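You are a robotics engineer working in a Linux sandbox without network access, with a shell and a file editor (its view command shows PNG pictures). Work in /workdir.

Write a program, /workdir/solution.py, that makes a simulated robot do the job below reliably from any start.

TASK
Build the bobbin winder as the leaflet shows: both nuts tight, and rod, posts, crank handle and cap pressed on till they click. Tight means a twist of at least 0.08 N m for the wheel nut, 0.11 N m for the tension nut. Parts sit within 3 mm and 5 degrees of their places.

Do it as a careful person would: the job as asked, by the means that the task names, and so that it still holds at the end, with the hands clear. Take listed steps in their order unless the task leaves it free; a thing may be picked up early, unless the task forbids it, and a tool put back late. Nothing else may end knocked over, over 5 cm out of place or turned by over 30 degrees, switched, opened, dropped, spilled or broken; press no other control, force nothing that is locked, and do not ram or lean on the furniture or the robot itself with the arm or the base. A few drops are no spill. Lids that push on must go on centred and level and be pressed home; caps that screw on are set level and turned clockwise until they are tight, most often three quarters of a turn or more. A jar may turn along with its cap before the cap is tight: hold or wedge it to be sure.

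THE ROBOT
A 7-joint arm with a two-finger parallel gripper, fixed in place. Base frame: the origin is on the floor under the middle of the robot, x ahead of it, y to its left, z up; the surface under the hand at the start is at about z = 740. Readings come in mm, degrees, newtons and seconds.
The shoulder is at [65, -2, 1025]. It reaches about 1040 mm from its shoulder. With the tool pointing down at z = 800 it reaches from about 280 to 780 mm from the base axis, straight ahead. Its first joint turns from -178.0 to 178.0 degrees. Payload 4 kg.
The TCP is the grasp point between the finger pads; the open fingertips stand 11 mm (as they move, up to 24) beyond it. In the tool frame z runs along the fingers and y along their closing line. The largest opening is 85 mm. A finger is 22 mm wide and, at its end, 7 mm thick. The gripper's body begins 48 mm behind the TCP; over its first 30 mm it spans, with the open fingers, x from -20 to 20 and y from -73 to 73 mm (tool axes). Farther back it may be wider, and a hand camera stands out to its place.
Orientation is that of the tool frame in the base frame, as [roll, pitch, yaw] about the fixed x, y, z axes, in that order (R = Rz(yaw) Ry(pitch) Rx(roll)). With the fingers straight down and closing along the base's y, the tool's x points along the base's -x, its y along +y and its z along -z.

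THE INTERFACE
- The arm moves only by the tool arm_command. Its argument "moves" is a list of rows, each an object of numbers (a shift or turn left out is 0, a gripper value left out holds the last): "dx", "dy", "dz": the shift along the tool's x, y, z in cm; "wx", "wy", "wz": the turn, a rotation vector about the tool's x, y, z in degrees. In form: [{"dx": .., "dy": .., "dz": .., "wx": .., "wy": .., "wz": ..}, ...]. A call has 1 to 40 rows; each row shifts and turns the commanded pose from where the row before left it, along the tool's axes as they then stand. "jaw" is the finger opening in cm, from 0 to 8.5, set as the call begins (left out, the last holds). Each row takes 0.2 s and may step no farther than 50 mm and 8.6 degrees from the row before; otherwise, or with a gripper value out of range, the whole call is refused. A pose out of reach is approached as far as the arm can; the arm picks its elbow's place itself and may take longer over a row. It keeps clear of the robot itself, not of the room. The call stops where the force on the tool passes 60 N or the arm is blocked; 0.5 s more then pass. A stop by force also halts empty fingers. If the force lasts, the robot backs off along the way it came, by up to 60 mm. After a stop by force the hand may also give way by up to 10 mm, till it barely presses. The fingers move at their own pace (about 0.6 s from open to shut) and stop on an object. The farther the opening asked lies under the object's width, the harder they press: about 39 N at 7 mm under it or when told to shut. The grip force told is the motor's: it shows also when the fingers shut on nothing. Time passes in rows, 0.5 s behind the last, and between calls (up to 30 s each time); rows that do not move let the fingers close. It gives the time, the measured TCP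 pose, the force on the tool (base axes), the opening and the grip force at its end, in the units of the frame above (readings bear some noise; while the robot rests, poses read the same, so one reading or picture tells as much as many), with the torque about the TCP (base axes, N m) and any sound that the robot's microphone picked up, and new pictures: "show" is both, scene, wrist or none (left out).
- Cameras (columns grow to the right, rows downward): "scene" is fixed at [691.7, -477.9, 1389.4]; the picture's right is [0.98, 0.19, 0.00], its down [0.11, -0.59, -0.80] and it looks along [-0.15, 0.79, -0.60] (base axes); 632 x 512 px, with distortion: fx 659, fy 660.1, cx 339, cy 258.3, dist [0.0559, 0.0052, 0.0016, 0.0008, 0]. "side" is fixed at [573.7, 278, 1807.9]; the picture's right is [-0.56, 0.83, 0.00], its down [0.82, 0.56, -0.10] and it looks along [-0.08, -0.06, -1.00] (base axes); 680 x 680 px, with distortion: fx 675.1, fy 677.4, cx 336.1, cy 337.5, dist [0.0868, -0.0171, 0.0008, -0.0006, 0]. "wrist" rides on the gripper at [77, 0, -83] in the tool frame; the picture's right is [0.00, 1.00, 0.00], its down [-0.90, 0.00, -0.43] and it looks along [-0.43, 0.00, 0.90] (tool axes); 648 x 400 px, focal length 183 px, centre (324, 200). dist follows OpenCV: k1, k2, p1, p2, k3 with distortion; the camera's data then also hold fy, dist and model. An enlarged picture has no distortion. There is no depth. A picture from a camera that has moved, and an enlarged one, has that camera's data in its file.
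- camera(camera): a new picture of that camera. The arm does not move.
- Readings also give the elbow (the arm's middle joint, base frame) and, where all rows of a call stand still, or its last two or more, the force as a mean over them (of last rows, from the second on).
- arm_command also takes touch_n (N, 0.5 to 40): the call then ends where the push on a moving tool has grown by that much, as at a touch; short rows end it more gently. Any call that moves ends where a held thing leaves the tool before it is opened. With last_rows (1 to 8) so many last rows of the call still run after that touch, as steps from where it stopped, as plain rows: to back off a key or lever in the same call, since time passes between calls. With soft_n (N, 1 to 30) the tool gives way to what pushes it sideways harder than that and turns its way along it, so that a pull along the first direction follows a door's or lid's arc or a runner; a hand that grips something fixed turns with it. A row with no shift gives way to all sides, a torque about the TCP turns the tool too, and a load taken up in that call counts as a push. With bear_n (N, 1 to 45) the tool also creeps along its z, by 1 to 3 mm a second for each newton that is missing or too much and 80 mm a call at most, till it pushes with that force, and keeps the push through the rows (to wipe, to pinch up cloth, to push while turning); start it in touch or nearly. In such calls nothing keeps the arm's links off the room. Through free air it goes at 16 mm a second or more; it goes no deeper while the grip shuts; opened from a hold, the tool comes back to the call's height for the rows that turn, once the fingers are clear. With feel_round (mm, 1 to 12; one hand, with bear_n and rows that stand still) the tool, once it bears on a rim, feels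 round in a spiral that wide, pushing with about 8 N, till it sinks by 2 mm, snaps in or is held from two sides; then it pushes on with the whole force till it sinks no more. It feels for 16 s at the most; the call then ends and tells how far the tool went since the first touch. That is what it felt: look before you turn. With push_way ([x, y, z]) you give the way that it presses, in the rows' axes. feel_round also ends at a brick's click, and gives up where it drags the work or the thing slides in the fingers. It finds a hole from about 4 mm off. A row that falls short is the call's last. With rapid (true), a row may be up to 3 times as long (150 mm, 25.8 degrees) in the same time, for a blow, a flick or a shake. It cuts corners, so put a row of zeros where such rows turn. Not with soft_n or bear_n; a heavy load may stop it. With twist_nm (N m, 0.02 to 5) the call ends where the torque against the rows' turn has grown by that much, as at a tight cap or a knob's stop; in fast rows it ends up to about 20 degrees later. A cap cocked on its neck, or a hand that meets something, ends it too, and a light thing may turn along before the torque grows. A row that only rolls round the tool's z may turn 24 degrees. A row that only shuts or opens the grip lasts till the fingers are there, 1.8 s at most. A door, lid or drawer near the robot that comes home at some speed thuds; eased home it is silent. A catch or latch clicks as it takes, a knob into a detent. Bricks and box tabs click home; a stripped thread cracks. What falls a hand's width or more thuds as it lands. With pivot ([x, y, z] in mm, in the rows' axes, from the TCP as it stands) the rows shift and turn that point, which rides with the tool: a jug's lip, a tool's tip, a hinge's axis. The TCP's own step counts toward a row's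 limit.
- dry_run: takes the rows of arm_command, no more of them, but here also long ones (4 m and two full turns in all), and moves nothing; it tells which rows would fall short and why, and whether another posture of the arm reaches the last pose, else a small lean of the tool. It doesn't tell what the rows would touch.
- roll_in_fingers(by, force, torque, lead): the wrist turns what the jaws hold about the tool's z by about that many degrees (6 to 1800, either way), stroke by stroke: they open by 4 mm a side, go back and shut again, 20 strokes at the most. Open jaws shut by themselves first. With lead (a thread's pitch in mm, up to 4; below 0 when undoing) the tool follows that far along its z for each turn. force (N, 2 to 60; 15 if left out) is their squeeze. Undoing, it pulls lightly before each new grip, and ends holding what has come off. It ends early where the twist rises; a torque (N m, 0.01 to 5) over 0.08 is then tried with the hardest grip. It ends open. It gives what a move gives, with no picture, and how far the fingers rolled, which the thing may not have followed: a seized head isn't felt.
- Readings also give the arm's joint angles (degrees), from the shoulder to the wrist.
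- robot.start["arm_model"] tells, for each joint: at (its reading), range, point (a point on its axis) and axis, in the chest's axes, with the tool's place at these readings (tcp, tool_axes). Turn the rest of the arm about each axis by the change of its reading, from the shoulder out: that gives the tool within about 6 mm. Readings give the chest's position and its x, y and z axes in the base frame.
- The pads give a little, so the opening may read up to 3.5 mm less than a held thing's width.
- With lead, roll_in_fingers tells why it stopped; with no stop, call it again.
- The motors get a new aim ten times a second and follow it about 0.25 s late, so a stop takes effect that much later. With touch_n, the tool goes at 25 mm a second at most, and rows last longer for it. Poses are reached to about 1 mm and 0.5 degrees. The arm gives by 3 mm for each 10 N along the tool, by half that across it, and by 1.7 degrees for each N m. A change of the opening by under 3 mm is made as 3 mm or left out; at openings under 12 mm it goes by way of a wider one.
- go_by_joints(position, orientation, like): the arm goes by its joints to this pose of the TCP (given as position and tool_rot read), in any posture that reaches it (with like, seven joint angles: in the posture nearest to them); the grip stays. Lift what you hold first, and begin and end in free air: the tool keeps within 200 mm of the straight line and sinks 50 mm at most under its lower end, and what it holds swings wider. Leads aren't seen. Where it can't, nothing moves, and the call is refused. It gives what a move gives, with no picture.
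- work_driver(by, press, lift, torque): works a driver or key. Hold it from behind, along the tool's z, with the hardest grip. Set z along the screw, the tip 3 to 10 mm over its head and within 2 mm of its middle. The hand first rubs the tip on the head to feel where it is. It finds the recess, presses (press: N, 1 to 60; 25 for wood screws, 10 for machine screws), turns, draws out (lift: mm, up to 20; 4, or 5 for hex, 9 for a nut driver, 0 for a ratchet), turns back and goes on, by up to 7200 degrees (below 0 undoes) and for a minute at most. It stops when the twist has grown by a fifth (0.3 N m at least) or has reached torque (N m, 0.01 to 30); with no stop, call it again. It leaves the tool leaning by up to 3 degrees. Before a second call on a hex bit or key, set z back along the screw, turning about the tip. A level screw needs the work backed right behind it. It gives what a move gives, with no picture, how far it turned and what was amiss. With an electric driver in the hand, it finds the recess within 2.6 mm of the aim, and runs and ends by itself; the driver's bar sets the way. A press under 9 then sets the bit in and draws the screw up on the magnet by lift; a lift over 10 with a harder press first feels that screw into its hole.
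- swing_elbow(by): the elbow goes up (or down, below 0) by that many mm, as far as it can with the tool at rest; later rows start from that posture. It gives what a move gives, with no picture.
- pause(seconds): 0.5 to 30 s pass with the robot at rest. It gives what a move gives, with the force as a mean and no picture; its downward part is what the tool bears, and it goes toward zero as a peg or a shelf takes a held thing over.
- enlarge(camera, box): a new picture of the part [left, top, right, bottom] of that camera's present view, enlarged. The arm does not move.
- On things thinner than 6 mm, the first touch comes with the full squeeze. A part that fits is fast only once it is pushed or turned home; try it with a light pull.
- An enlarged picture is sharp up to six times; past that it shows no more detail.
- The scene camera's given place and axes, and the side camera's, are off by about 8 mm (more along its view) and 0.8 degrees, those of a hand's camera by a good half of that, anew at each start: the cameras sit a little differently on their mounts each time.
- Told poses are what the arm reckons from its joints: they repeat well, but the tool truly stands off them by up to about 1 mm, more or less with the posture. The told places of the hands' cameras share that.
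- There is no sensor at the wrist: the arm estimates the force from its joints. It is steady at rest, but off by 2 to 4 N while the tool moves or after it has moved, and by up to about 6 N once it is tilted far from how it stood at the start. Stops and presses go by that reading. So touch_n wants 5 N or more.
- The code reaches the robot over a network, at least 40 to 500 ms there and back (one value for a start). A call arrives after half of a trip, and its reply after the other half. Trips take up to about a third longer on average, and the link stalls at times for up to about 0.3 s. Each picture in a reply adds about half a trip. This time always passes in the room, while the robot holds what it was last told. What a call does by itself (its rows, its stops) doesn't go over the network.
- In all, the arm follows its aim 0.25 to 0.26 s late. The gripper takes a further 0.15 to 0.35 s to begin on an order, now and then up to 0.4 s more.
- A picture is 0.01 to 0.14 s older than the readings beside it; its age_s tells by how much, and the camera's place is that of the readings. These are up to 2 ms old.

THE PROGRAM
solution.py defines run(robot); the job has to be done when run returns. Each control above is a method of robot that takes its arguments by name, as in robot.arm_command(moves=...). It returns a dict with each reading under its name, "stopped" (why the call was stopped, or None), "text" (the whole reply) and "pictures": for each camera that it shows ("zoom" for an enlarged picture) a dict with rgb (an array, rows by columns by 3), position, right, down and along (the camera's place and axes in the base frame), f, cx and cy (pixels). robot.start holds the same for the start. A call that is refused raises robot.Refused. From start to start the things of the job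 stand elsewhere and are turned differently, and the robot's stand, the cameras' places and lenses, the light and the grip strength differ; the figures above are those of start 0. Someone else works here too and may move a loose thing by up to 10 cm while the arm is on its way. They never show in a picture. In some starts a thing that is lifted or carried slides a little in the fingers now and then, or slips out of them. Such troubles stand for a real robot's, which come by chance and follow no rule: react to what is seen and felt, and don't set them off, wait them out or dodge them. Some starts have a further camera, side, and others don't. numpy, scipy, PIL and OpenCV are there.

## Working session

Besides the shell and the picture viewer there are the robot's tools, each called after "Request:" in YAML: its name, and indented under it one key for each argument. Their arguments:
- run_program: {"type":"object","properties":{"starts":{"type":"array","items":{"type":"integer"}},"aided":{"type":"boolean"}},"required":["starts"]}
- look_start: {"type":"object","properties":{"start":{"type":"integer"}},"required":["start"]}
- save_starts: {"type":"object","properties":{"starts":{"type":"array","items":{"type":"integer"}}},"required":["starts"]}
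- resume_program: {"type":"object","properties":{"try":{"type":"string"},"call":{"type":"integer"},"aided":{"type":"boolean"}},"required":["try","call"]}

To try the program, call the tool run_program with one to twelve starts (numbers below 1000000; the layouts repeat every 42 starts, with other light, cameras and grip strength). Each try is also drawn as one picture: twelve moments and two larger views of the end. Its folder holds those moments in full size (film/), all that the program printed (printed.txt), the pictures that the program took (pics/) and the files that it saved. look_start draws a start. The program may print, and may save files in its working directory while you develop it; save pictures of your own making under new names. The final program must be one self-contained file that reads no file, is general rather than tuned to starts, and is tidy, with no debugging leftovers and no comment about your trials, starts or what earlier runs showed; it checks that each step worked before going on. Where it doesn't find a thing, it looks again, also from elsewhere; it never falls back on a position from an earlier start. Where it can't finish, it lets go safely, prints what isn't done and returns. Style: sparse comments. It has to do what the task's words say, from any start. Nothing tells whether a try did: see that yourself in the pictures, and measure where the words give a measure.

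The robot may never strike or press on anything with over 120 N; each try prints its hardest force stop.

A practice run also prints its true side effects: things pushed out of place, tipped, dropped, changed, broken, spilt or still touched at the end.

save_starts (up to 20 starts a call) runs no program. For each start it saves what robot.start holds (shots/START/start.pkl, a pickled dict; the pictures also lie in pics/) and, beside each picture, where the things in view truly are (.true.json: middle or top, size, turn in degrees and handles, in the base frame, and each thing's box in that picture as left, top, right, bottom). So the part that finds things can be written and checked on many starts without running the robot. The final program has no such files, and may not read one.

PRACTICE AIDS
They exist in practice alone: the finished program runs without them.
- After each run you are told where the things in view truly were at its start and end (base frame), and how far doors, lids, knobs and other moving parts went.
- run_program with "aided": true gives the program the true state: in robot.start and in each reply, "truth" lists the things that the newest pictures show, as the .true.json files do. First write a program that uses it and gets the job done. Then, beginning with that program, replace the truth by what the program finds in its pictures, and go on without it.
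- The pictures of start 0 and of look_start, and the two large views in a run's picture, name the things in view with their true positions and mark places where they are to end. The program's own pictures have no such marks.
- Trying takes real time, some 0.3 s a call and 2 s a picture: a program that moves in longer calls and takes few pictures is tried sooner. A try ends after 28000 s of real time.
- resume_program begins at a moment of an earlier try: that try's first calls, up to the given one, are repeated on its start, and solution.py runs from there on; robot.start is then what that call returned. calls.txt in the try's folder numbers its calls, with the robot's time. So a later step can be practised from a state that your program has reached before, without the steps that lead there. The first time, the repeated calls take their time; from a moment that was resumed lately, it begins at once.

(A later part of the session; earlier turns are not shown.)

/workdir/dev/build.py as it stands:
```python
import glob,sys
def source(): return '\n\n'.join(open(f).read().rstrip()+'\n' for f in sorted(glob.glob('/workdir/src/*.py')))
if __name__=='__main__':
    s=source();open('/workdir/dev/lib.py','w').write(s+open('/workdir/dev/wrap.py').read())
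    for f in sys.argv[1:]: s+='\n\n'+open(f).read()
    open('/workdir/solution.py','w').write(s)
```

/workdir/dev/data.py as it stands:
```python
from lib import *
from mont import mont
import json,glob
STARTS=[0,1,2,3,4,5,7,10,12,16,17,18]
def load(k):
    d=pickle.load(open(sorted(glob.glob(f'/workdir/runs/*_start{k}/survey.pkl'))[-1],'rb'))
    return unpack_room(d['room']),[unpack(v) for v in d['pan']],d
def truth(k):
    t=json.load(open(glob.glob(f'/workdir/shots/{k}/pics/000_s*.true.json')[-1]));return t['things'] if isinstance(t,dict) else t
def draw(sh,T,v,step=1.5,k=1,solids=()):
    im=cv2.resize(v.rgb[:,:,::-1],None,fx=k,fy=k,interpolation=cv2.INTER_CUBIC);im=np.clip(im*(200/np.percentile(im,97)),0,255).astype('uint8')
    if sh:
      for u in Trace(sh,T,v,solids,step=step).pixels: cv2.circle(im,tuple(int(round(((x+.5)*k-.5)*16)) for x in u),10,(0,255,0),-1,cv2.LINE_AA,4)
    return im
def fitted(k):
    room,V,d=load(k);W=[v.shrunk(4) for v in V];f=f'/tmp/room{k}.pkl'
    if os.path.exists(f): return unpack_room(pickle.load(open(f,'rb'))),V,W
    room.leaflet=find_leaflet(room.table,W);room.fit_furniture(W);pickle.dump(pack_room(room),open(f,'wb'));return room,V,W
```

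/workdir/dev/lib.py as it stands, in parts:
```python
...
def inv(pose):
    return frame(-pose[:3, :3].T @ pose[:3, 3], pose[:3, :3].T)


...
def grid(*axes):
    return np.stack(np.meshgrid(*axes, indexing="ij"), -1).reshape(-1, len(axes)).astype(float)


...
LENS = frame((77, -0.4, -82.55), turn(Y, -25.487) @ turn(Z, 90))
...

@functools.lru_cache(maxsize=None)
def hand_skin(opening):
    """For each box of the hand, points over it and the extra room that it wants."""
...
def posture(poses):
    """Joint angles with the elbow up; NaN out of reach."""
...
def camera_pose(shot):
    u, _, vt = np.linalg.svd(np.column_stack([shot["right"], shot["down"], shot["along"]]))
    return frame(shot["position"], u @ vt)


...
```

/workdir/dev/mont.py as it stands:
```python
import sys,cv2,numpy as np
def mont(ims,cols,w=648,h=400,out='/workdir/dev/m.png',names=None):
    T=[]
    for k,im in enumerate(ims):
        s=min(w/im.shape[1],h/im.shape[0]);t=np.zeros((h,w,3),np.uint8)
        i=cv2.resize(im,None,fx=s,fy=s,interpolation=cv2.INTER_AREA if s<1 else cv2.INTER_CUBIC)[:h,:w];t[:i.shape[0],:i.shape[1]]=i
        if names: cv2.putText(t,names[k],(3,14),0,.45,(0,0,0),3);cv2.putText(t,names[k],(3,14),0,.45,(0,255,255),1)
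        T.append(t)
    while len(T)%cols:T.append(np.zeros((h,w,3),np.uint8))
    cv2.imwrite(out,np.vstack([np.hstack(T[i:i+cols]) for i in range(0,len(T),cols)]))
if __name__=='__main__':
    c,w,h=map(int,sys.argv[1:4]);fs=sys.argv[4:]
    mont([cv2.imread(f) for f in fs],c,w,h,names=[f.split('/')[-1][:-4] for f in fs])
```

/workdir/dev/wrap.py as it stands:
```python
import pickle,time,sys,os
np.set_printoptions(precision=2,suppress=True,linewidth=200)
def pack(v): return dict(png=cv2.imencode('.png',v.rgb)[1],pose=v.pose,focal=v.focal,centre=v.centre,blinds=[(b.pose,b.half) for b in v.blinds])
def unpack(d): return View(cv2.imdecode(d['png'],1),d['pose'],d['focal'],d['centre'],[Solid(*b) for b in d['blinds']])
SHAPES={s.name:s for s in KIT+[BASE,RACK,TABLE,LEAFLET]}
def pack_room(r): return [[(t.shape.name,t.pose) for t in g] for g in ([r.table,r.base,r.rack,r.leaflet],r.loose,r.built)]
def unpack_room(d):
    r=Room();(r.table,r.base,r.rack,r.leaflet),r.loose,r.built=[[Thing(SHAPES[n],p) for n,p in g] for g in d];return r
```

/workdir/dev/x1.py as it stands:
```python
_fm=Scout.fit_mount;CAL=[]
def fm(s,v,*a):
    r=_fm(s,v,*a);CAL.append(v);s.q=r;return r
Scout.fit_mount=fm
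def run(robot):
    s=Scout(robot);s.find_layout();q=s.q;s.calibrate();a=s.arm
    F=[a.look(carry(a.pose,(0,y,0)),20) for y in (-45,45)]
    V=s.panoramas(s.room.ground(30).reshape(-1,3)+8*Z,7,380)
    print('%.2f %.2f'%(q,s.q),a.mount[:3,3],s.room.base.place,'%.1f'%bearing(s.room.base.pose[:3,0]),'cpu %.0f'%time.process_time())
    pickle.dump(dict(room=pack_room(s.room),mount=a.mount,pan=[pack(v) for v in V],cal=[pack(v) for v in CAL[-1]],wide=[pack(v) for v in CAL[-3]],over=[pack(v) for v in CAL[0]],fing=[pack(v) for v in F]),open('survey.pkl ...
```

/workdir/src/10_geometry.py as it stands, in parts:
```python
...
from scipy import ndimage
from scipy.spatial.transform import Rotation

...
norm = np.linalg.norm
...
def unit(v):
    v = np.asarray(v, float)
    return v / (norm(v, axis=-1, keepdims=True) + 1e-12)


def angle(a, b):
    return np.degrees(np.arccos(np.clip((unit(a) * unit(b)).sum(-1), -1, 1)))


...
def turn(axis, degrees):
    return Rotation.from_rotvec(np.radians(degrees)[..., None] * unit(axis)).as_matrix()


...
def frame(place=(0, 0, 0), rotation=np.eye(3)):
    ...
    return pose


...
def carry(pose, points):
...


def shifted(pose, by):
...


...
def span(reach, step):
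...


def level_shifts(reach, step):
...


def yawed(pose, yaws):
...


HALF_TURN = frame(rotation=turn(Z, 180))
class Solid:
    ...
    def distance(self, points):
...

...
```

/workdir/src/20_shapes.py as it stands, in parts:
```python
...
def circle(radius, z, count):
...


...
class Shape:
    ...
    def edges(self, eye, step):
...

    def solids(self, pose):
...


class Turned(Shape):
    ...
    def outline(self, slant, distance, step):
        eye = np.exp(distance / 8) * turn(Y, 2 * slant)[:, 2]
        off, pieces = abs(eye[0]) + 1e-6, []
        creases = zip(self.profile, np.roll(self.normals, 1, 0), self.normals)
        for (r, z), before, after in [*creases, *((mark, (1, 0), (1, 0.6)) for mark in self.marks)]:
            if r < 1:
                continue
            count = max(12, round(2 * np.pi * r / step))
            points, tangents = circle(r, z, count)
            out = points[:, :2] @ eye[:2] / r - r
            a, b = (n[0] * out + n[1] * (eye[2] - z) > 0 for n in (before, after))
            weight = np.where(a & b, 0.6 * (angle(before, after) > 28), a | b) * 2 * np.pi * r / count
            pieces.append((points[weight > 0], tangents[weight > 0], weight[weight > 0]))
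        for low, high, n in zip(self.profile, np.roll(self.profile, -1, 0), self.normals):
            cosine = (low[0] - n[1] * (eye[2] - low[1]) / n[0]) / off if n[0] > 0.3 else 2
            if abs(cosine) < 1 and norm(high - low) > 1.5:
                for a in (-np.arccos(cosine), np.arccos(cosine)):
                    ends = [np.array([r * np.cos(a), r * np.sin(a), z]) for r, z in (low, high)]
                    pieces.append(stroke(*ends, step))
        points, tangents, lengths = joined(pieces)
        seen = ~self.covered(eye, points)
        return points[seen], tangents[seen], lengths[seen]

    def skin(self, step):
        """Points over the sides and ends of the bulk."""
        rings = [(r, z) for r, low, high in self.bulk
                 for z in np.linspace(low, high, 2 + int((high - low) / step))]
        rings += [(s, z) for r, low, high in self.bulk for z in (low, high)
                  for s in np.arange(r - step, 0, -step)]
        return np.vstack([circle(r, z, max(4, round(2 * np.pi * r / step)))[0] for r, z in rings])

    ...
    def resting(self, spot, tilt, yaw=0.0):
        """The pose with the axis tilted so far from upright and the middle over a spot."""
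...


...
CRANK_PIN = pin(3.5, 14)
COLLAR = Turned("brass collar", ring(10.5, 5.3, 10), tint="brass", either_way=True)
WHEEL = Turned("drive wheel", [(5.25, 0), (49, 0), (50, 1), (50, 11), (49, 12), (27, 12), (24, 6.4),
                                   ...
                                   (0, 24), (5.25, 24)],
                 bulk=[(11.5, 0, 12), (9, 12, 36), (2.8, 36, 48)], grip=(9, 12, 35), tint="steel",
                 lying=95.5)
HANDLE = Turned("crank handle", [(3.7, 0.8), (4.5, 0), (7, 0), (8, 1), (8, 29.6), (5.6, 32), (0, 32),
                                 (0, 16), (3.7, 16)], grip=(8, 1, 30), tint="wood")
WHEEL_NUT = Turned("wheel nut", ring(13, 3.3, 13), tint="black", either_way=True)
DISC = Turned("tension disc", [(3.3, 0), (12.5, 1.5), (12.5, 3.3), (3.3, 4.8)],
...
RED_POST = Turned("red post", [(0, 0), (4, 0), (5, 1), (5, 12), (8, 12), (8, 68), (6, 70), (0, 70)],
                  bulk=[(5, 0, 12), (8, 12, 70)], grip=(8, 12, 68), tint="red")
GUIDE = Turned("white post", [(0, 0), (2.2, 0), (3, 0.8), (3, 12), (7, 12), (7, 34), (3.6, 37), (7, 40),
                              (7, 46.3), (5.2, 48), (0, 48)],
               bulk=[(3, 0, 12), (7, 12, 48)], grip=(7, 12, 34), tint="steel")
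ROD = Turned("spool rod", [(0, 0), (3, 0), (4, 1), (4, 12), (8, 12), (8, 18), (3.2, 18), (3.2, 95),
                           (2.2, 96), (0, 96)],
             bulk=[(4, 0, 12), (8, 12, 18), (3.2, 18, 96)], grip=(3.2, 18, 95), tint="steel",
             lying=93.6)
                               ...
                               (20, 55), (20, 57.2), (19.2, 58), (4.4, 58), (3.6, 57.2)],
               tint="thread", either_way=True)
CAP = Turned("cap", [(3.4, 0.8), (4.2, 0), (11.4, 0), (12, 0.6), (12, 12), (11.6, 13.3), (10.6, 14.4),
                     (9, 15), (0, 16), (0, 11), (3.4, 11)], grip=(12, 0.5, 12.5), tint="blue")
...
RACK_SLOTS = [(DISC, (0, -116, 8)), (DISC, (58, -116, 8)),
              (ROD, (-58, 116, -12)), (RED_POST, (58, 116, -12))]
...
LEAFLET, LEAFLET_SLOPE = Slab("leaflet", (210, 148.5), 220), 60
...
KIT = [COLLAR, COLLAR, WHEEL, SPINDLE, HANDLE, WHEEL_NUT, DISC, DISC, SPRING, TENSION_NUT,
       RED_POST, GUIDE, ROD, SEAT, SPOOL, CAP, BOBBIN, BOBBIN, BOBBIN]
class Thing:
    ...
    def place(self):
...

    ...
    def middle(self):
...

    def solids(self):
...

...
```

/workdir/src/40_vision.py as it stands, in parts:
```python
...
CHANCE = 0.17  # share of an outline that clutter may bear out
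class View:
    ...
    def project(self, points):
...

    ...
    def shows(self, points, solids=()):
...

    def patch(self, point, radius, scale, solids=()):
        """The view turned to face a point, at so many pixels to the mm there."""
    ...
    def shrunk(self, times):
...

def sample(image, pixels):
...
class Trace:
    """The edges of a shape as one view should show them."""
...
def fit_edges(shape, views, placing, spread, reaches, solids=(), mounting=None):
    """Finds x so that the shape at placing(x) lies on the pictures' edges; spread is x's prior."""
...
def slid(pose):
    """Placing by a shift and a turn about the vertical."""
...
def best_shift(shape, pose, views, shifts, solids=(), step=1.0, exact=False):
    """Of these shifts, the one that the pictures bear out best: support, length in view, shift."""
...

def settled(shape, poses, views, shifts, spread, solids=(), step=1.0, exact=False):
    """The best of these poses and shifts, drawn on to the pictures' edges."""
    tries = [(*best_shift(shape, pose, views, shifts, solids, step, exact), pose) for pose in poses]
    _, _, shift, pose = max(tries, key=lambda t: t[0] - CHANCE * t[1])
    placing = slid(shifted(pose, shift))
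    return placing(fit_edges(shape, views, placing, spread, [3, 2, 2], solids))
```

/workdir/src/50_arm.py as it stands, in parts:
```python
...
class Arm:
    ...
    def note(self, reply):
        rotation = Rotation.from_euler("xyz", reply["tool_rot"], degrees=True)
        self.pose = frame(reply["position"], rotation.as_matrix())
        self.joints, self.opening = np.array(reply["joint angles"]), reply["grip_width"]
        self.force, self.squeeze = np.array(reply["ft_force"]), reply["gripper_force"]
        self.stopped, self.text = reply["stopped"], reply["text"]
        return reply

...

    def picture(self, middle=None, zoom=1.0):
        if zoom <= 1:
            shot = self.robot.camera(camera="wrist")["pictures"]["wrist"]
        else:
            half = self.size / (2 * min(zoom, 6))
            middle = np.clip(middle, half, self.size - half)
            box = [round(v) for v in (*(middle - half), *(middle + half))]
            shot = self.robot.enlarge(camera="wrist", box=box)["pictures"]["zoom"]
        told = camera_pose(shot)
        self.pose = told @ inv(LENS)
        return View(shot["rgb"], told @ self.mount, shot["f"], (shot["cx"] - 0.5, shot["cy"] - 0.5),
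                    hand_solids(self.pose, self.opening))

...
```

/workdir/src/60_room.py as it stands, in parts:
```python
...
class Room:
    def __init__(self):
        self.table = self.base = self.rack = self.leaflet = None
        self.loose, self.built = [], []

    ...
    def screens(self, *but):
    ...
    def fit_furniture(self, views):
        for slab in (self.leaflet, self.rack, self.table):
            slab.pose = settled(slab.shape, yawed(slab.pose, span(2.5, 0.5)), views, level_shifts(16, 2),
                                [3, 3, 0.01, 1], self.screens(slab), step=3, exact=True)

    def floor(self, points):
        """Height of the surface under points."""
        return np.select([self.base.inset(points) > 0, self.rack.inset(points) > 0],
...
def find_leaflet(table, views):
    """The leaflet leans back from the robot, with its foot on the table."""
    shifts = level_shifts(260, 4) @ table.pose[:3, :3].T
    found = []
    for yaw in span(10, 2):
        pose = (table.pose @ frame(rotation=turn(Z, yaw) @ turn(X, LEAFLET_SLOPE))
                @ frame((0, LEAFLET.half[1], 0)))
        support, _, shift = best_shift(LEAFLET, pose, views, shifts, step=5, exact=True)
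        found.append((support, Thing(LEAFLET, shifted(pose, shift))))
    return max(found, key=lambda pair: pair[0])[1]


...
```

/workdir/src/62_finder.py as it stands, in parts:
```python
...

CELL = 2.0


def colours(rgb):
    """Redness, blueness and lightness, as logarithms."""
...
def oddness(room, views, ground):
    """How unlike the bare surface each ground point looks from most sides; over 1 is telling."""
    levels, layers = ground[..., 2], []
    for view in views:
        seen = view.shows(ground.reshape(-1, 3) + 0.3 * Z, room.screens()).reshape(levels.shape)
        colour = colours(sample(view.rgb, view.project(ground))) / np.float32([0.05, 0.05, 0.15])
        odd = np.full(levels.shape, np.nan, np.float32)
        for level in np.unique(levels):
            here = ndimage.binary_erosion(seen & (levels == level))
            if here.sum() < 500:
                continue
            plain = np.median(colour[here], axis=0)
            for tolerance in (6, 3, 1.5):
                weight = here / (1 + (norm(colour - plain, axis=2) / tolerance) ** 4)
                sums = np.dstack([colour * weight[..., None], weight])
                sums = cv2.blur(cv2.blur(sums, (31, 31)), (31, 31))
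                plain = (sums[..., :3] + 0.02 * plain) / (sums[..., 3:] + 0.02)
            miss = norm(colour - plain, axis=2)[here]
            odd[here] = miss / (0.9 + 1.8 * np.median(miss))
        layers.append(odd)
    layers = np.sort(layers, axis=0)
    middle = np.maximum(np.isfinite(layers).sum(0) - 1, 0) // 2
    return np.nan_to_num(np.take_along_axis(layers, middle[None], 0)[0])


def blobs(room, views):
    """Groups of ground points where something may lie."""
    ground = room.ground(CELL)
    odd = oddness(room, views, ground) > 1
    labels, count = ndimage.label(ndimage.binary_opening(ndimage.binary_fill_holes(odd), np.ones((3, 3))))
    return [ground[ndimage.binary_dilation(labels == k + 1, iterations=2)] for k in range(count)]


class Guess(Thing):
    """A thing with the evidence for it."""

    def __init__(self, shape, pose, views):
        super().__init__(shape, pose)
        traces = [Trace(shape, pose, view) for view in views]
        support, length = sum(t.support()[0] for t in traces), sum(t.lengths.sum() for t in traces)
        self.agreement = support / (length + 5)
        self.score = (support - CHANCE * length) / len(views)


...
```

```bash
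cd /workdir && sed -i 's/tint="brass"/tint="yellow"/; s/tint="wood"/tint="yellow"/; s/tint="steel"/tint="grey"/; s/tint="black"/tint="grey"/; s/tint="thread"/tint="yellow and grey"/' src/20_shapes.py && python3 - <<'E'
s=open('src/62_finder.py').read()
s=s.replace("CELL = 2.0\n",'''CELL = 2.0
TINTS = {"bare": (0, 0), "grey": (-0.03, 0.13), "yellow": (0.2, -0.5), "red": (0.75, -0.35),
         "blue": (-0.35, 0.6), "green": (-0.42, 0.17)}  # redness and blueness beside the table's
''').replace("[0.05, 0.05, 0.15]","[0.05, 0.05, 0.4]")
i=s.index('class Guess')
s=s[:i]+'''def colours_at(views, points):
    return np.vstack([colours(sample(view.rgb, view.project(points)[None])[0])[view.shows(points), :2]
                      for view in views])


def tint_share(shape, found):
    """Share of these colours, told beside the table's, that suit the shape."""
    nearest = norm(found[:, None] - list(TINTS.values()), axis=2).argmin(1)
    return np.array([name in shape.tint for name in TINTS])[nearest].sum() / (len(found) + 1)


class Guess(Thing):
    """A thing with the evidence for it."""

    def __init__(self, shape, pose, views, white):
        super().__init__(shape, pose)
        traces = [Trace(shape, pose, view) for view in views]
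        support, length = sum(t.support()[0] for t in traces), sum(t.lengths.sum() for t in traces)
        share = tint_share(shape, colours_at(views, carry(pose, shape.skin(4) * [0.8, 0.8, 1])) - white)
        support *= np.interp(share, [0.1, 0.45], [0.4, 1])
        self.agreement, self.score = support / (length + 20), (support - CHANCE * length) / len(views)


def guess(shape, spots, coarse, fine, white):
    """The likeliest pose of a part that rests on one of these spots."""
    centre, found = spots.mean(0), []
    yaws = np.arange(0, 180 if shape.either_way else 360, min(15, 200 / shape.reach))
    for tilt in (0, shape.lying) if shape.either_way else (0, shape.lying, 180):
        poses = [shape.resting(centre, tilt, yaw) for yaw in (yaws if tilt % 180 else [0])]
        placing = slid(best_pose(shape, poses, coarse, spots - centre, step=2.5))
        x = fit_edges(shape, fine, placing, [2, 2, 0.3, 5], [4, 3, 2])
        found.append(Guess(shape, placing(x), fine, white))
    return max(found, key=lambda g: g.score)


def nearest_views(room, views, points):
    views = [view for view in views if view.shows(points, room.screens()).mean() > 0.7]
    return sorted(views, key=lambda view: norm(view.eye - points.mean(0)))[:4]


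def racked_parts(room, views):
    """The parts in the rack's own places; the rack is turned to suit them."""
    options = []
    for rack in (room.rack.pose, room.rack.pose @ HALF_TURN):
        found = []
        for shape, slot in RACK_SLOTS:
            thing = Thing(shape, rack @ frame(slot))
            patches = [view.patch(thing.middle, shape.reach + 10, 2.2, room.screens())
                       for view in nearest_views(room, views, thing.middle[None])]
            if patches:
                pose = settled(shape, [thing.pose], patches, level_shifts(3, 1), [2, 2, 0.3, 1])
                found.append(Guess(shape, pose, patches, room.white))
        options.append((rack, [g for g in found if g.agreement > LIKELY]))
    room.rack.pose, found = max(options, key=lambda option: sum(g.score for g in option[1]))
    return found


def find_parts(room, views, wanted):
    """Of the wanted shapes, those that the views show where the room holds nothing yet."""
    known, sites = room.solids(room.table), []
    groups = blobs(room, [view.shrunk(4) for view in views])
    for spots in sorted(groups, key=len, reverse=True):
        while True:
            spots = spots[np.min([solid.distance(spots + 5 * Z) for solid in known], 0) > 5.5]
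            near = len(spots) >= 20 and nearest_views(room, views, spots + 8 * Z)
            if not near:
                break
            centre = spots.mean(0) + 8 * Z
            radius = norm(spots - centre, axis=1).max() + 45
            coarse, fine = ([view.patch(centre, radius, scale, known) for view in near] for scale in (1, 2.2))
            tints = colours_at(fine, spots + 4 * Z) - room.white
            site = {shape: guess(shape, spots, coarse, fine, room.white) for shape in set(wanted)
                    if tint_share(shape, tints) * len(spots) * CELL ** 2 > 0.5 * shape.radius ** 2}
            best = max(site.values(), key=lambda g: g.score, default=None)
            if not best or best.agreement < LIKELY:
                break
            sites.append({shape: g for shape, g in site.items()
                          if g.agreement > LIKELY and norm((g.middle - best.middle)[:2]) < 12})
            known += best.solids()
    scores = np.array([[site[shape].score if shape in site else 0 for site in sites] for shape in wanted])
    return [sites[k][wanted[i]] for i, k in zip(*linear_sum_assignment(-scores)) if scores[i, k] > 0]
'''
s=s.replace("TINTS = {","LIKELY = 0.26  # agreement from which a part counts as seen\nTINTS = {")
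s=s.replace('''    labels, count = ndimage.label(ndimage.binary_opening(ndimage.binary_fill_holes(odd), np.ones((3, 3))))
    return [ground[ndimage.binary_dilation(labels == k + 1, iterations=2)] for k in range(count)]
''','''    odd = ndimage.binary_opening(ndimage.binary_closing(odd, iterations=2) | odd, np.ones((3, 3)))
    odd, groups = ndimage.binary_dilation(odd), []
    for level in np.unique(ground[..., 2]):
        labels, count = ndimage.label(odd & (ground[..., 2] == level))
        groups += [ground[labels == k + 1] for k in range(count)]
    return groups
''')
open('src/62_finder.py','w').write(s)
s=open('src/40_vision.py').read()
i=s.index('def settled')
s=s[:i]+'''def best_pose(shape, poses, views, shifts, **options):
    tries = [(*best_shift(shape, pose, views, shifts, **options), pose) for pose in poses]
    _, _, shift, pose = max(tries, key=lambda t: t[0] - CHANCE * t[1])
    return shifted(pose, shift)


def settled(shape, poses, views, shifts, spread, solids=(), **options):
    """The best of these poses and shifts, drawn on to the pictures' edges."""
    placing = slid(best_pose(shape, poses, views, shifts, solids=solids, **options))
    return placing(fit_edges(shape, views, placing, spread, [3, 2, 2], solids))
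'''
open('src/40_vision.py','w').write(s)
s=open('src/10_geometry.py').read()
s=s.replace("from scipy.spatial","from scipy.optimize import linear_sum_assignment\nfrom scipy.spatial")
s=s.replace('''    return Rotation.from_rotvec(np.radians(degrees)[..., None] * unit(axis)).as_matrix()
''','''    spin = np.radians(degrees)[..., None] * unit(axis)
    return cv2.Rodrigues(spin)[0] if spin.ndim == 1 else Rotation.from_rotvec(spin).as_matrix()
''')
open('src/10_geometry.py','w').write(s)
s=open('src/20_shapes.py').read()
s=s.replace("    def skin(self","    @functools.lru_cache(maxsize=None)\n    def skin(self")
s=s.replace('grip=(12.5, 1.5, 3.3), tint="grey", either_way=True','grip=(12.5, 1.5, 3.3), tint="grey", either_way=True, lying=9')
open('src/20_shapes.py','w').write(s)
s=open('src/60_room.py').read()
s=s.replace("self.leaflet = None","self.leaflet = self.white = None").replace('''self.screens(slab), step=3, exact=True)
''','''self.screens(slab), step=3, exact=True)
        ground = self.ground(20)
        self.white = np.median(colours_at(views, ground[ground[..., 2] == self.table.place[2]]), axis=0)
''').replace('''    shifts = level_shifts(260, 4) @ table.pose[:3, :3].T
    found = []
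    for yaw in span(10, 2):
        pose = (table.pose @ frame(rotation=turn(Z, yaw) @ turn(X, LEAFLET_SLOPE))
                @ frame((0, LEAFLET.half[1], 0)))
        support, _, shift = best_shift(LEAFLET, pose, views, shifts, step=5, exact=True)
        found.append((support, Thing(LEAFLET, shifted(pose, shift))))
    return max(found, key=lambda pair: pair[0])[1]
''','''    pose = table.pose @ frame(1.5 * Z, turn(X, LEAFLET_SLOPE)) @ frame((0, LEAFLET.half[1], 0))
    shifts = level_shifts(260, 4) @ table.pose[:3, :3].T
    return Thing(LEAFLET, best_pose(LEAFLET, yawed(pose, span(10, 2)), views, shifts, step=5, exact=True))
''')
open('src/60_room.py','w').write(s)
E
rm /tmp/room*.pkl; python3 dev/build.py dev/wrap.py dev/x1.py && cd dev && python3 - <<'E'
s=open('wrap.py').read()
s=s.replace("r.loose,r.built)]","r.loose,r.built)]+[r.white]").replace("for g in d];return r","for g in d[:3]];r.white=d[3] if len(d)>3 else None;return r")
open('wrap.py','w').write(s)
E
python3 build.py wrap.py x1.py; cat > t7.py <<'E'
from data import *
for k in map(int,sys.argv[1:]):
    room,V,W=fitted(k);t=time.time();T=truth(k)
    room.loose=racked_parts(room,V);w=list(KIT)
    for g in room.loose: w.remove(g.shape)
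    F=find_parts(room,V,w);room.loose+=F
    for g in F: w.remove(g.shape)
    out=[]
    for b in room.loose:
        tr=min(T,key=lambda t:norm(b.middle-t['centre']));d=norm(b.middle-tr['centre']);til=angle(b.axis,Z)
        bad=(b.shape not in(CAP,GUIDE,ROD,RED_POST) or d<12) and (tr['name']!=b.shape.name or d>3 or abs(np.sin(np.radians(til))-np.sin(np.radians(tr['tilt'])))>.3)
        if bad or b.agreement<.42 or b.shape in(CAP,GUIDE): out.append('%s%s t%d s%d a%.2f'%('!!%s %.0f '%(tr['name'],d) if bad else '',b.shape.name,til,b.score,b.agreement))
    print(k,'%.0fs'%(time.time()-t),'missing',[s.name for s in w],out,flush=True)
    pickle.dump(pack_room(room),open(f'/tmp/found{k}.pkl','wb'))
E
export OMP_NUM_THREADS=1 OPENBLAS_NUM_THREADS=1; python3 t7.py 0 1 2 3 4 5 > /tmp/a & python3 t7.py 7 10 12 16 17 18 > /tmp/b; wait; cat /tmp/a /tmp/b
```

```text
0 20s missing ['cap', 'metal bobbin'] ['spool rod t0 s63 a0.41', 'tension spring t0 s34 a0.33', 'white post t89 s56 a0.40']
1 25s missing [] ['spool rod t0 s50 a0.38', 'white post t89 s35 a0.34', 'cap t179 s66 a0.49']
2 26s missing ['wheel nut'] ['white post t89 s37 a0.34', 'cap t179 s86 a0.60']
3 22s missing ['tyred spindle', 'tension spring', 'metal bobbin'] ['white post t89 s30 a0.30', 'cap t179 s68 a0.50']
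4 21s missing ['metal bobbin'] ['tension spring t0 s52 a0.42', 'white post t89 s50 a0.39', 'cap t179 s52 a0.43']
5 22s missing ['tyred spindle', 'tension spring', 'cap'] ['white post t89 s43 a0.40']
7 26s missing ['brass collar', 'brass collar'] ['spool rod t0 s43 a0.33', 'white post t89 s34 a0.32', 'cap t179 s55 a0.43']
10 27s missing [] ['tyred spindle t95 s64 a0.42', 'white post t89 s44 a0.37', 'cap t179 s56 a0.44']
12 22s missing ['tyred spindle', 'tension spring', 'tension nut'] ['spool rod t0 s25 a0.27', 'crank handle t89 s41 a0.40', '!!tyred spindle 1 white post t179 s18 a0.26', 'cap t179 s52 a0.42']
16 33s missing ['tension spring', 'white post', 'spool rod'] ['tension disc t0 s28 a0.38', 'tension disc t0 s32 a0.40', 'brass collar t0 s43 a0.39', '!!wheel nut 4 wheel nut t0 s64 a0.47', '!!tension nut 3 tension nut t0 s65 a0.52', 'cap t179 s46 a0.39']
17 24s missing ['wheel nut', 'metal bobbin'] ['!!large spool 49 brass collar t89 s44 a0.40', 'crank handle t89 s39 a0.41', 'tension spring t0 s43 a0.39', 'white post t89 s34 a0.33', 'cap t179 s71 a0.52', 'metal bobbin t89 s59 a0.42']
18 28s missing ['brass collar'] ['tension spring t0 s49 a0.41', 'white post t89 s33 a0.32', 'cap t179 s76 a0.55']
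```

```bash
cd /workdir && sed -i 's/solid.distance(spots + 5 \* Z)/solid.distance(spots + 6 * Z)/' src/62_finder.py && python3 dev/build.py dev/wrap.py dev/x1.py && cd dev && cat > t8.py <<'E'
from data import *
ims=[];N=[]
for k in map(int,sys.argv[2:]):
    room,V,W=fitted(k);room=unpack_room(pickle.load(open(f'/tmp/found{k}.pkl','rb')))
    for t in room.loose:
        if t.shape.name in sys.argv[1].split(','):
            for v in nearest_views(room,V,t.middle[None])[:3]:
                R=t.shape.reach+8;ims.append(draw(t.shape,t.pose,v.patch(t.middle,R,100/R),R/6));N.append(f'{k} {t.shape.name}')
mont(ims,9,200,200,names=N)
E
python3 t8.py "cap,white post" 1 2 3 4 7 10 16 17 18
```

```text
(no output)
```

View /workdir/dev/m.png

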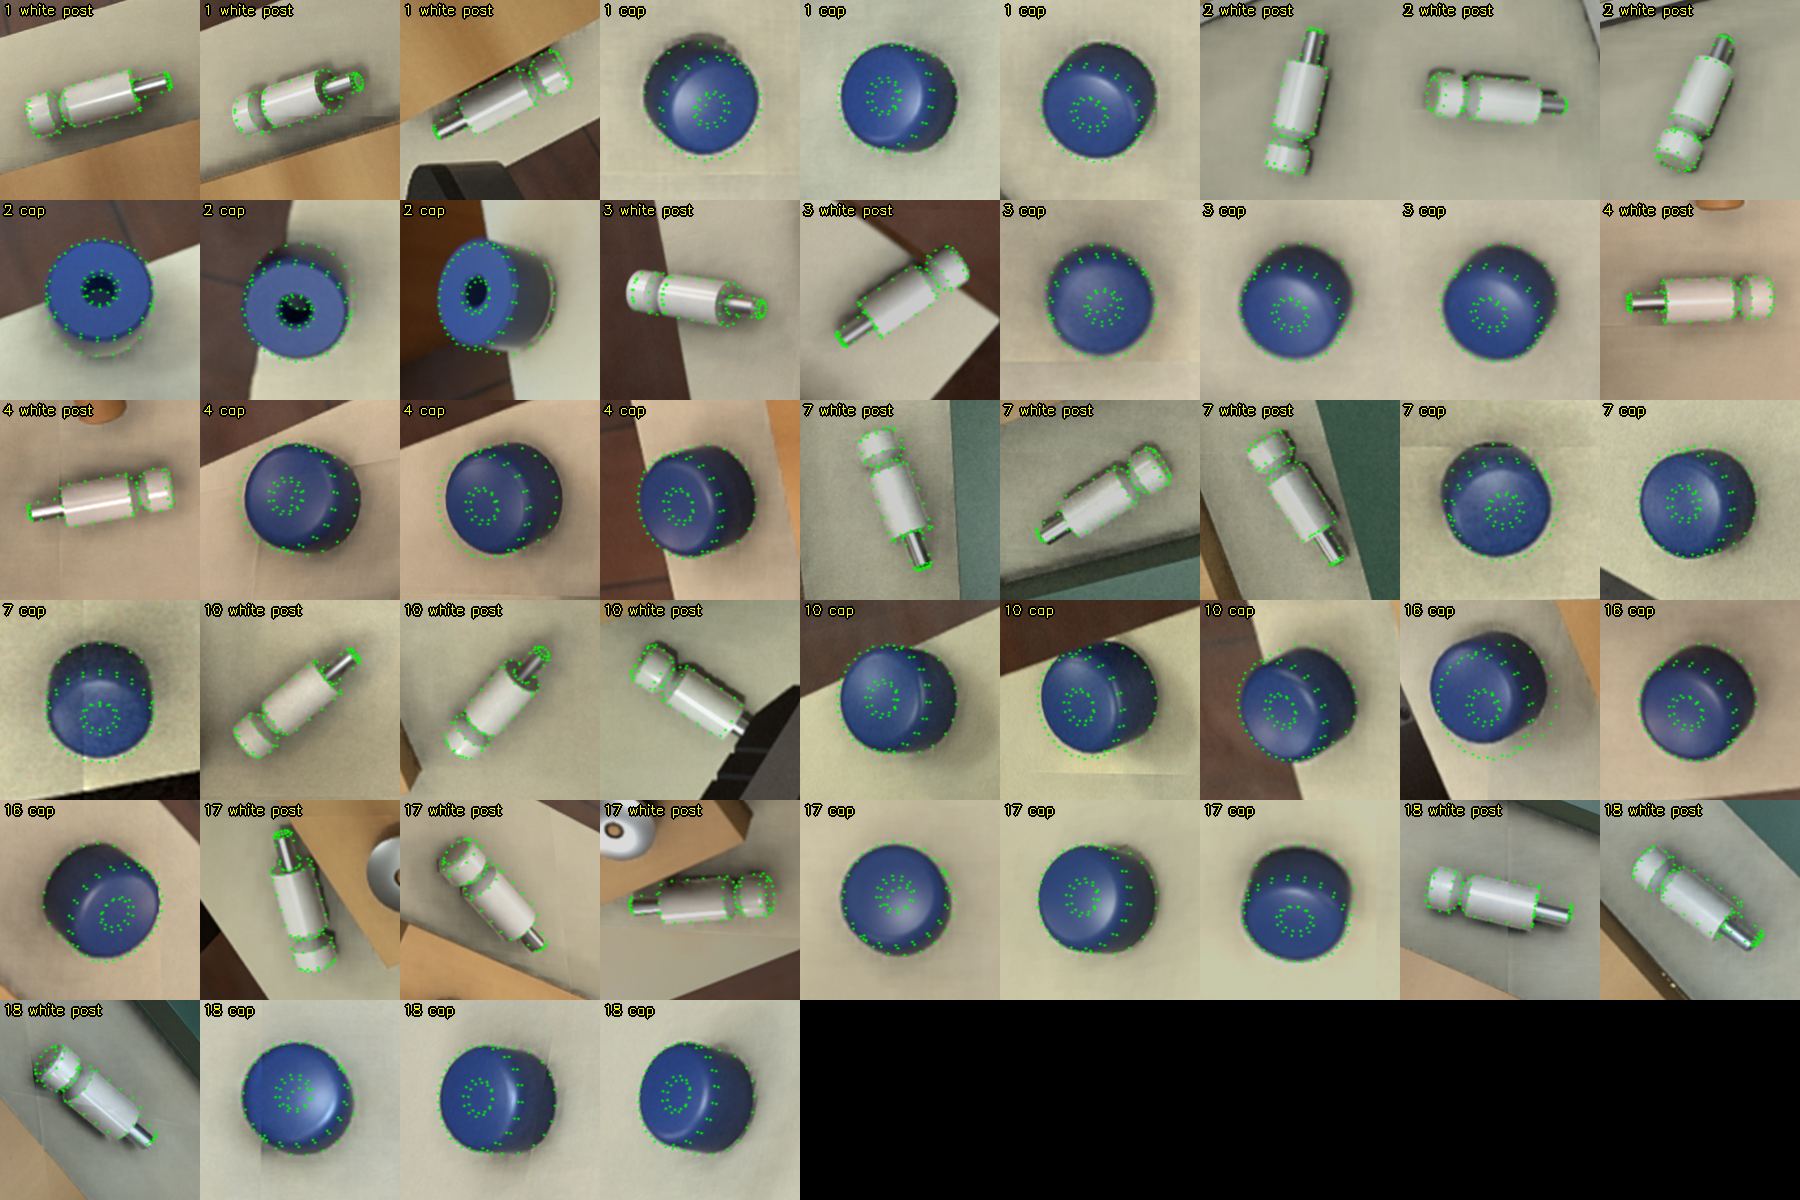

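```bash
cd /workdir/dev && ls ../runs/022_start16/pics | head -8; ls ../runs/022_start16/pics | wc -l; cat > t9.py <<'E'
from data import *
for k in STARTS:
    room,V,W=fitted(k);room=unpack_room(pickle.load(open(f'/tmp/found{k}.pkl','rb')));out=[]
    for v in V:
        D=[]
        for t in room.loose:
            if v.shows(t.middle[None],room.screens())[0] and angle(v.eye-t.middle,Z)<48:
                s,l,d=best_shift(t.shape,t.pose,[v.patch(t.middle,t.shape.reach+10,2.5)],level_shifts(5,.25))
                if s/l>.45: D.append(d[:2])
        q=posture(v.pose@inv(LENS))
        out.append('%s'%(np.median(D,0).round(1)) if D else '-')
        if D and norm(np.median(D,0))>1.5: out[-1]+=str(q.round())
    print(k,*out)
E
python3 t9.py; tail -32 ../runs/022_start16/calls.txt | tr '\n' ';'
```

```text
000_scene.json
000_scene.png
000_side.json
000_side.png
000_wrist.json
000_wrist.png
004_wrist.json
004_wrist.png
206
0 [-0.8 -0.5] [ 0.  -0.5] [0. 0.] [-0.2  0. ] [0. 0.] [0. 0.]
1 [0.2 0.2] [0.1 0. ] [ 0.  -0.2] [0. 0.] [0. 0.] [0.  0.1] [0.  0.5]
2 [-0.5  0.2] [ 0.  -0.2] [0.  0.2] [0. 0.] [0.2 0.2] [-0.2  0. ] [0.  0.2]
3 [0.1 0.2] [ 1.8 -0.6][-34.  25.  -0.  79.   2.  58. -68.] [ 0.4 -0.2] [-0.2  0.2] [ 0.  -0.1] [-0.4  0.2] [-0.5 -1. ]
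4 [-0.2 -0.5] [-0.2 -0.2] [-0.4  0. ] [ 0.  -0.2] [-0.2  0.2] [0.5 0.2] [0.6 0.1]
5 [-1.1 -0.6] [0.1 0.5] [-0.2  0. ] [0.2 0. ] [-0.2  0. ] [0.1 0.2] [ 0.1 -0.1]
7 [-0.9 -0.8] [-0.1 -0.2] [-0.2  0. ] [ 0.1 -0.1] [-0.2  0.5] [0.5 0.2] [0.9 0.4]
10 [-0.4  0. ] [-0.1 -0.1] [-0.2 -0.6] [0. 0.] [0.  0.2] [0.5 0. ] [0.5 0. ]
12 [-2.   0.2][-51.  42.  -0.  53.   3.  62. -67.] [-1.  -0.2] [-1.2 -1. ][-34.  52.  -0.  33.   3.  70. -66.] [-0.9  0.5] [-1.5 -0.2][-27.   4.  -0. 109.   0.  56.   0.] [0. 0.] [ 0.2 -0.2]
16 [-0.2  0.8] [0.6 0.8] [0.4 0.2] [-0.2  0. ] [-0.2 -0.2] [-2.5  0.2][52. 19.  0. 89. -3. 58. 70.] [-2.4 -0.4][58. 47.  0. 44. -3. 65. 66.]
17 [-1.2  0.2] [-0.2  0. ] [ 0.8 -0.8] [0.  0.4] [0. 0.] [0. 0.] [0.  0.2]
18 [ 0.  -0.1] [-0.2 -0.2] [0.  0.2] [0.  0.2] [ 0.2 -0.1] [0.  0.2]
89 76.8 s enlarge;90 77.0 s enlarge;91 77.2 s enlarge;92 77.4 s enlarge;93 77.5 s enlarge;94 77.7 s enlarge;95 77.9 s enlarge;96 78.1 s enlarge;97 78.3 s enlarge;98 78.5 s enlarge;99 81.6 s arm_command;100 81.7 s camera;101 81.9 s enlarge;102 82.1 s enlarge;103 82.3 s enlarge;104 82.5 s enlarge;105 82.7 s enlarge;106 82.8 s enlarge;107 83.0 s enlarge;108 83.2 s enlarge;109 83.4 s enlarge;110 83.6 s enlarge;111 85.6 s arm_command;112 85.8 s camera;113 86.0 s enlarge;114 86.2 s enlarge;115 86.3 s enlarge;116 86.5 s enlarge;117 86.7 s enlarge;118 86.9 s enlarge;119 87.1 s enlarge;120 87.2 s enlarge;
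```

```bash
cd /workdir/dev && cat > t9.py <<'E'
from data import *
for k in (16,12):
  ref=None
  for f in sorted(glob.glob(f'../runs/022_start{k}/pics/*.json'))[24:]:
    j=json.load(open(f))
    if ref is None and k==16: print(j)
    if 'right' not in j: j=j.get('camera',j)
    try: P=camera_pose(j)
    except Exception as e: print(j);break
    if 'wrist' in f: ref=P;print()
    elif ref is not None: D=inv(ref)@P;print('%.2f/%.2f'%(norm(D[:3,3]),np.degrees(norm(cv2.Rodrigues(D[:3,:3])[0]))),end=' ')
E
python3 t9.py | cut -c1-400
```

```text
{'position': [546.2, 158.1, 1033.9], 'right': [-0.9851, 0.1722, 0.0019], 'down': [0.1561, 0.8881, 0.4325], 'along': [0.0728, 0.4262, -0.9017], 'f': 989.8, 'cx': 750.6, 'cy': -156.4, 'age_s': 0.029}
{'position': [546.2, 158.1, 1033.9], 'right': [-0.9851, 0.1722, 0.002], 'down': [0.1561, 0.8881, 0.4325], 'along': [0.0728, 0.4262, -0.9017], 'f': 989.8, 'cx': -135.0, 'cy': -156.4, 'age_s': 0.041}
{'position': [887.3, 33.6, 1119.8], 'right': [0.039, -0.9993, 0.0032], 'down': [-0.9992, -0.0389, 0.0141], 'along': [-0.0139, -0.0038, -0.9999], 'f': 183.3, 'cx': 324.0, 'cy': 200.0, 'age_s': 0.034}

0.46/0.10 0.82/0.15 0.81/0.14 0.83/0.12 0.86/0.11 0.85/0.11 0.85/0.11 0.85/0.11 0.85/0.11 
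0.22/0.05 0.24/0.06 0.28/0.07 0.30/0.08 0.22/0.08 0.17/0.08 0.24/0.08 0.24/0.08 0.24/0.08 0.22/0.08 
0.32/0.05 0.41/0.06 0.41/0.06 0.52/0.07 0.52/0.07 0.52/0.07 0.52/0.07 0.41/0.07 0.41/0.06 0.41/0.06 
0.17/0.06 0.17/0.09 0.30/0.11 0.30/0.12 0.37/0.12 0.37/0.12 0.24/0.12 0.24/0.12 0.24/0.12 0.24/0.11 0.24/0.12 0.24/0.11 0.24/0.12 
0.00/0.00 0.00/0.01 0.00/0.01 0.00/0.01 0.00/0.02 0.00/0.02 0.00/0.02 0.00/0.02 0.00/0.02 0.00/0.01 
0.54/0.12 0.67/0.10 0.65/0.09 0.64/0.10 0.64/0.10 0.64/0.09 0.64/0.09 0.65/0.09 0.65/0.09 0.65/0.09 
0.60/0.07 0.67/0.08 0.73/0.08 1.00/0.11 1.10/0.11 1.08/0.11 1.08/0.11 1.10/0.11 
0.20/0.01 0.10/0.01 0.10/0.01 0.10/0.01 0.10/0.01 0.10/0.01 0.10/0.01 0.10/0.01 0.10/0.01 0.10/0.01 
0.10/0.01 0.14/0.01 0.10/0.01 0.14/0.01 0.14/0.01 0.14/0.01 0.14/0.01 0.10/0.01 0.10/0.01 0.14/0.01 
0.17/0.01 0.14/0.01 0.14/0.00 0.14/0.01 0.14/0.01 0.14/0.01 0.14/0.00 0.14/0.01 0.14/0.01 
0.00/0.01 0.00/0.01 0.00/0.01 0.00/0.01 0.00/0.01 0.00/0.01 0.00/0.01 0.00/0.01 0.00/0.01 0.00/0.01 
0.14/0.04 0.14/0.04 0.10/0.04 0.10/0.04 0.14/0.04 0.14/0.04 0.14/0.04 0.14/0.04 0.14/0.04 0.14/0.04 0.14/0.04 0.14/0.04 0.14/0.04 
0.14/0.04 0.14/0.03 0.10/0.03 0.14/0.04 0.10/0.04 0.14/0.04 0.10/0.03 0.10/0.03 0.14/0.04 
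0.14/0.02 0.14/0.02 0.10/0.02 0.10/0.02 0.10/0.02 0.10/0.02 0.10/0.02 0.10/0.02 0.10/0.02 0.10/0.02 
```

```bash
cd /workdir && python3 - <<'E'
s=open('src/62_finder.py').read()
s=s.replace('''[view.shows(points), :2]
''','''[view.shows(points)]
''').replace("norm(found[:, None] - list","norm(found[:, None, :2] - list")
s=s.replace('''class Guess(Thing)''','''def mouth_evidence(shape, pose, views):
    """Above 0 where the open end looks dark in its middle and the shut end does not."""
    total = 0.0
    for (z, sign), view in itertools.product(((0, 1), (shape.height, -1)), views):
        rings = [carry(pose, circle(r, z, 12)[0]) for r in (1.5, 5.7)]
        facing = -sign * pose[:3, 2] @ unit(view.eye - rings[0][0])
        if facing > 0.25 and view.shows(np.vstack(rings)).all():
            inner, outer = (np.median(colours_at([view], ring)[:, 2]) for ring in rings)
            total += sign * facing * np.clip((outer - inner) / 0.2 - 1, -1, 2)
    return total


class Guess(Thing)''')
s=s.replace('''        support, length = sum(t.support()[0] for t in traces), sum(t.lengths.sum() for t in traces)
''','''        play = grid([0, -1, 1], [0, -1, 1])[:, None]
        support = sum((t.support(0.002 * t.view.focal * play) * (1 - 0.08 * norm(play[:, 0], axis=1))).max()
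                      for t in traces)
        length = sum(t.lengths.sum() for t in traces)
''').replace('''(support - CHANCE * length) / len(views)
''','''(support - CHANCE * length) / len(views)
        if shape in (HANDLE, CAP):
            self.score += 15 * mouth_evidence(shape, pose, views) / len(views)
''')
open('src/62_finder.py','w').write(s)
s=open('src/20_shapes.py').read()
s=s.replace('''        creases = zip(self.profile, np.roll(self.normals, 1, 0), self.normals)
        for (r, z), before, after in [*creases, *((mark, (1, 0), (1, 0.6)) for mark in self.marks)]:
''','''        creases = zip(self.profile, np.roll(self.normals, 1, 0), self.normals)
        for (r, z), before, after in [*creases, *((mark, (1, 0), (1, 0.6)) for mark in self.marks)]:
''').replace('''            weight = np.where(a & b, 0.6 * (angle(before, after) > 28), a | b) * 2 * np.pi * r / count
''','''            crowded = (norm(self.profile - (r, z), axis=1) < 1.5).sum() > 1
            inside = (angle(before, after) > 28) * (0.3 if crowded else 0.6)
            weight = np.where(a & b, inside, a | b) * 2 * np.pi * r / count
''')
open('src/20_shapes.py','w').write(s)
s=open('src/50_arm.py').read()
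s=s.replace('''        self.stopped, self.text = reply["stopped"], reply["text"]
''','''        self.stopped, self.text, self.at_rest = reply["stopped"], reply["text"], False
''').replace('''    def picture(self, middle=None, zoom=1.0):
''','''    def rest(self):
        if not self.at_rest:
            self.note(self.robot.pause(seconds=0.8))
        self.at_rest = True

    def picture(self, middle=None, zoom=1.0):
        self.rest()
''')
open('src/50_arm.py','w').write(s)
E
python3 dev/build.py dev/wrap.py dev/x1.py; cd dev; sed -i "s/or b.shape in(CAP,GUIDE): out.append('%s%s t%d s%d a%.2f'%(\(.*\),b.agreement))/or b.shape in(CAP,GUIDE,HANDLE): out.append('%s%s t%d s%d a%.2f'%(\1,b.agreement)+(' m%.1f'%mouth_evidence(b.shape,b.pose,nearest_views(room,V,b.middle[None])) if b.shape in(CAP,HANDLE) else ''))/" t7.py; export OMP_NUM_THREADS=1 OPENBLAS_NUM_THREADS=1; python3 t7.py 0 1 2 3 4 5 > /tmp/a & python3 t7.py 7 10 12 16 17 18 > /tmp/b; wait; cat /tmp/a /tmp/b; python3 t8.py "crank handle,tension nut" 0 1 2 3 4 5 7 10 12 16 17 18
```

```text
Traceback (most recent call last):
  File "/workdir/dev/t7.py", line 4, in <module>
    room.loose=racked_parts(room,V);w=list(KIT)
               ~~~~~~~~~~~~^^^^^^^^
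  File "/workdir/dev/lib.py", line 1038, in racked_parts
    found.append(Guess(shape, pose, patches, room.white))
                 ~~~~~^^^^^^^^^^^^^^^^^^^^^^^^^^^^^^^^^^
  File "/workdir/dev/lib.py", line 1003, in __init__
    share = tint_share(shape, colours_at(views, carry(pose, shape.skin(4) * [0.8, 0.8, 1])) - white)
                              ~~~~~~~~~~~~~~~~~~~~~~~~~~~~~~~~~~~~~~~~~~~~~~~~~~~~~~~~~~~~~~^~~~~~~
ValueError: operands could not be broadcast together with shapes (432,3) (2,) 
Traceback (most recent call last):
  File "/workdir/dev/t7.py", line 4, in <module>
    room.loose=racked_parts(room,V);w=list(KIT)
               ~~~~~~~~~~~~^^^^^^^^
  File "/workdir/dev/lib.py", line 1038, in racked_parts
    found.append(Guess(shape, pose, patches, room.white))
                 ~~~~~^^^^^^^^^^^^^^^^^^^^^^^^^^^^^^^^^^
  File "/workdir/dev/lib.py", line 1003, in __init__
    share = tint_share(shape, colours_at(views, carry(pose, shape.skin(4) * [0.8, 0.8, 1])) - white)
                              ~~~~~~~~~~~~~~~~~~~~~~~~~~~~~~~~~~~~~~~~~~~~~~~~~~~~~~~~~~~~~~^~~~~~~
ValueError: operands could not be broadcast together with shapes (432,3) (2,) 
```

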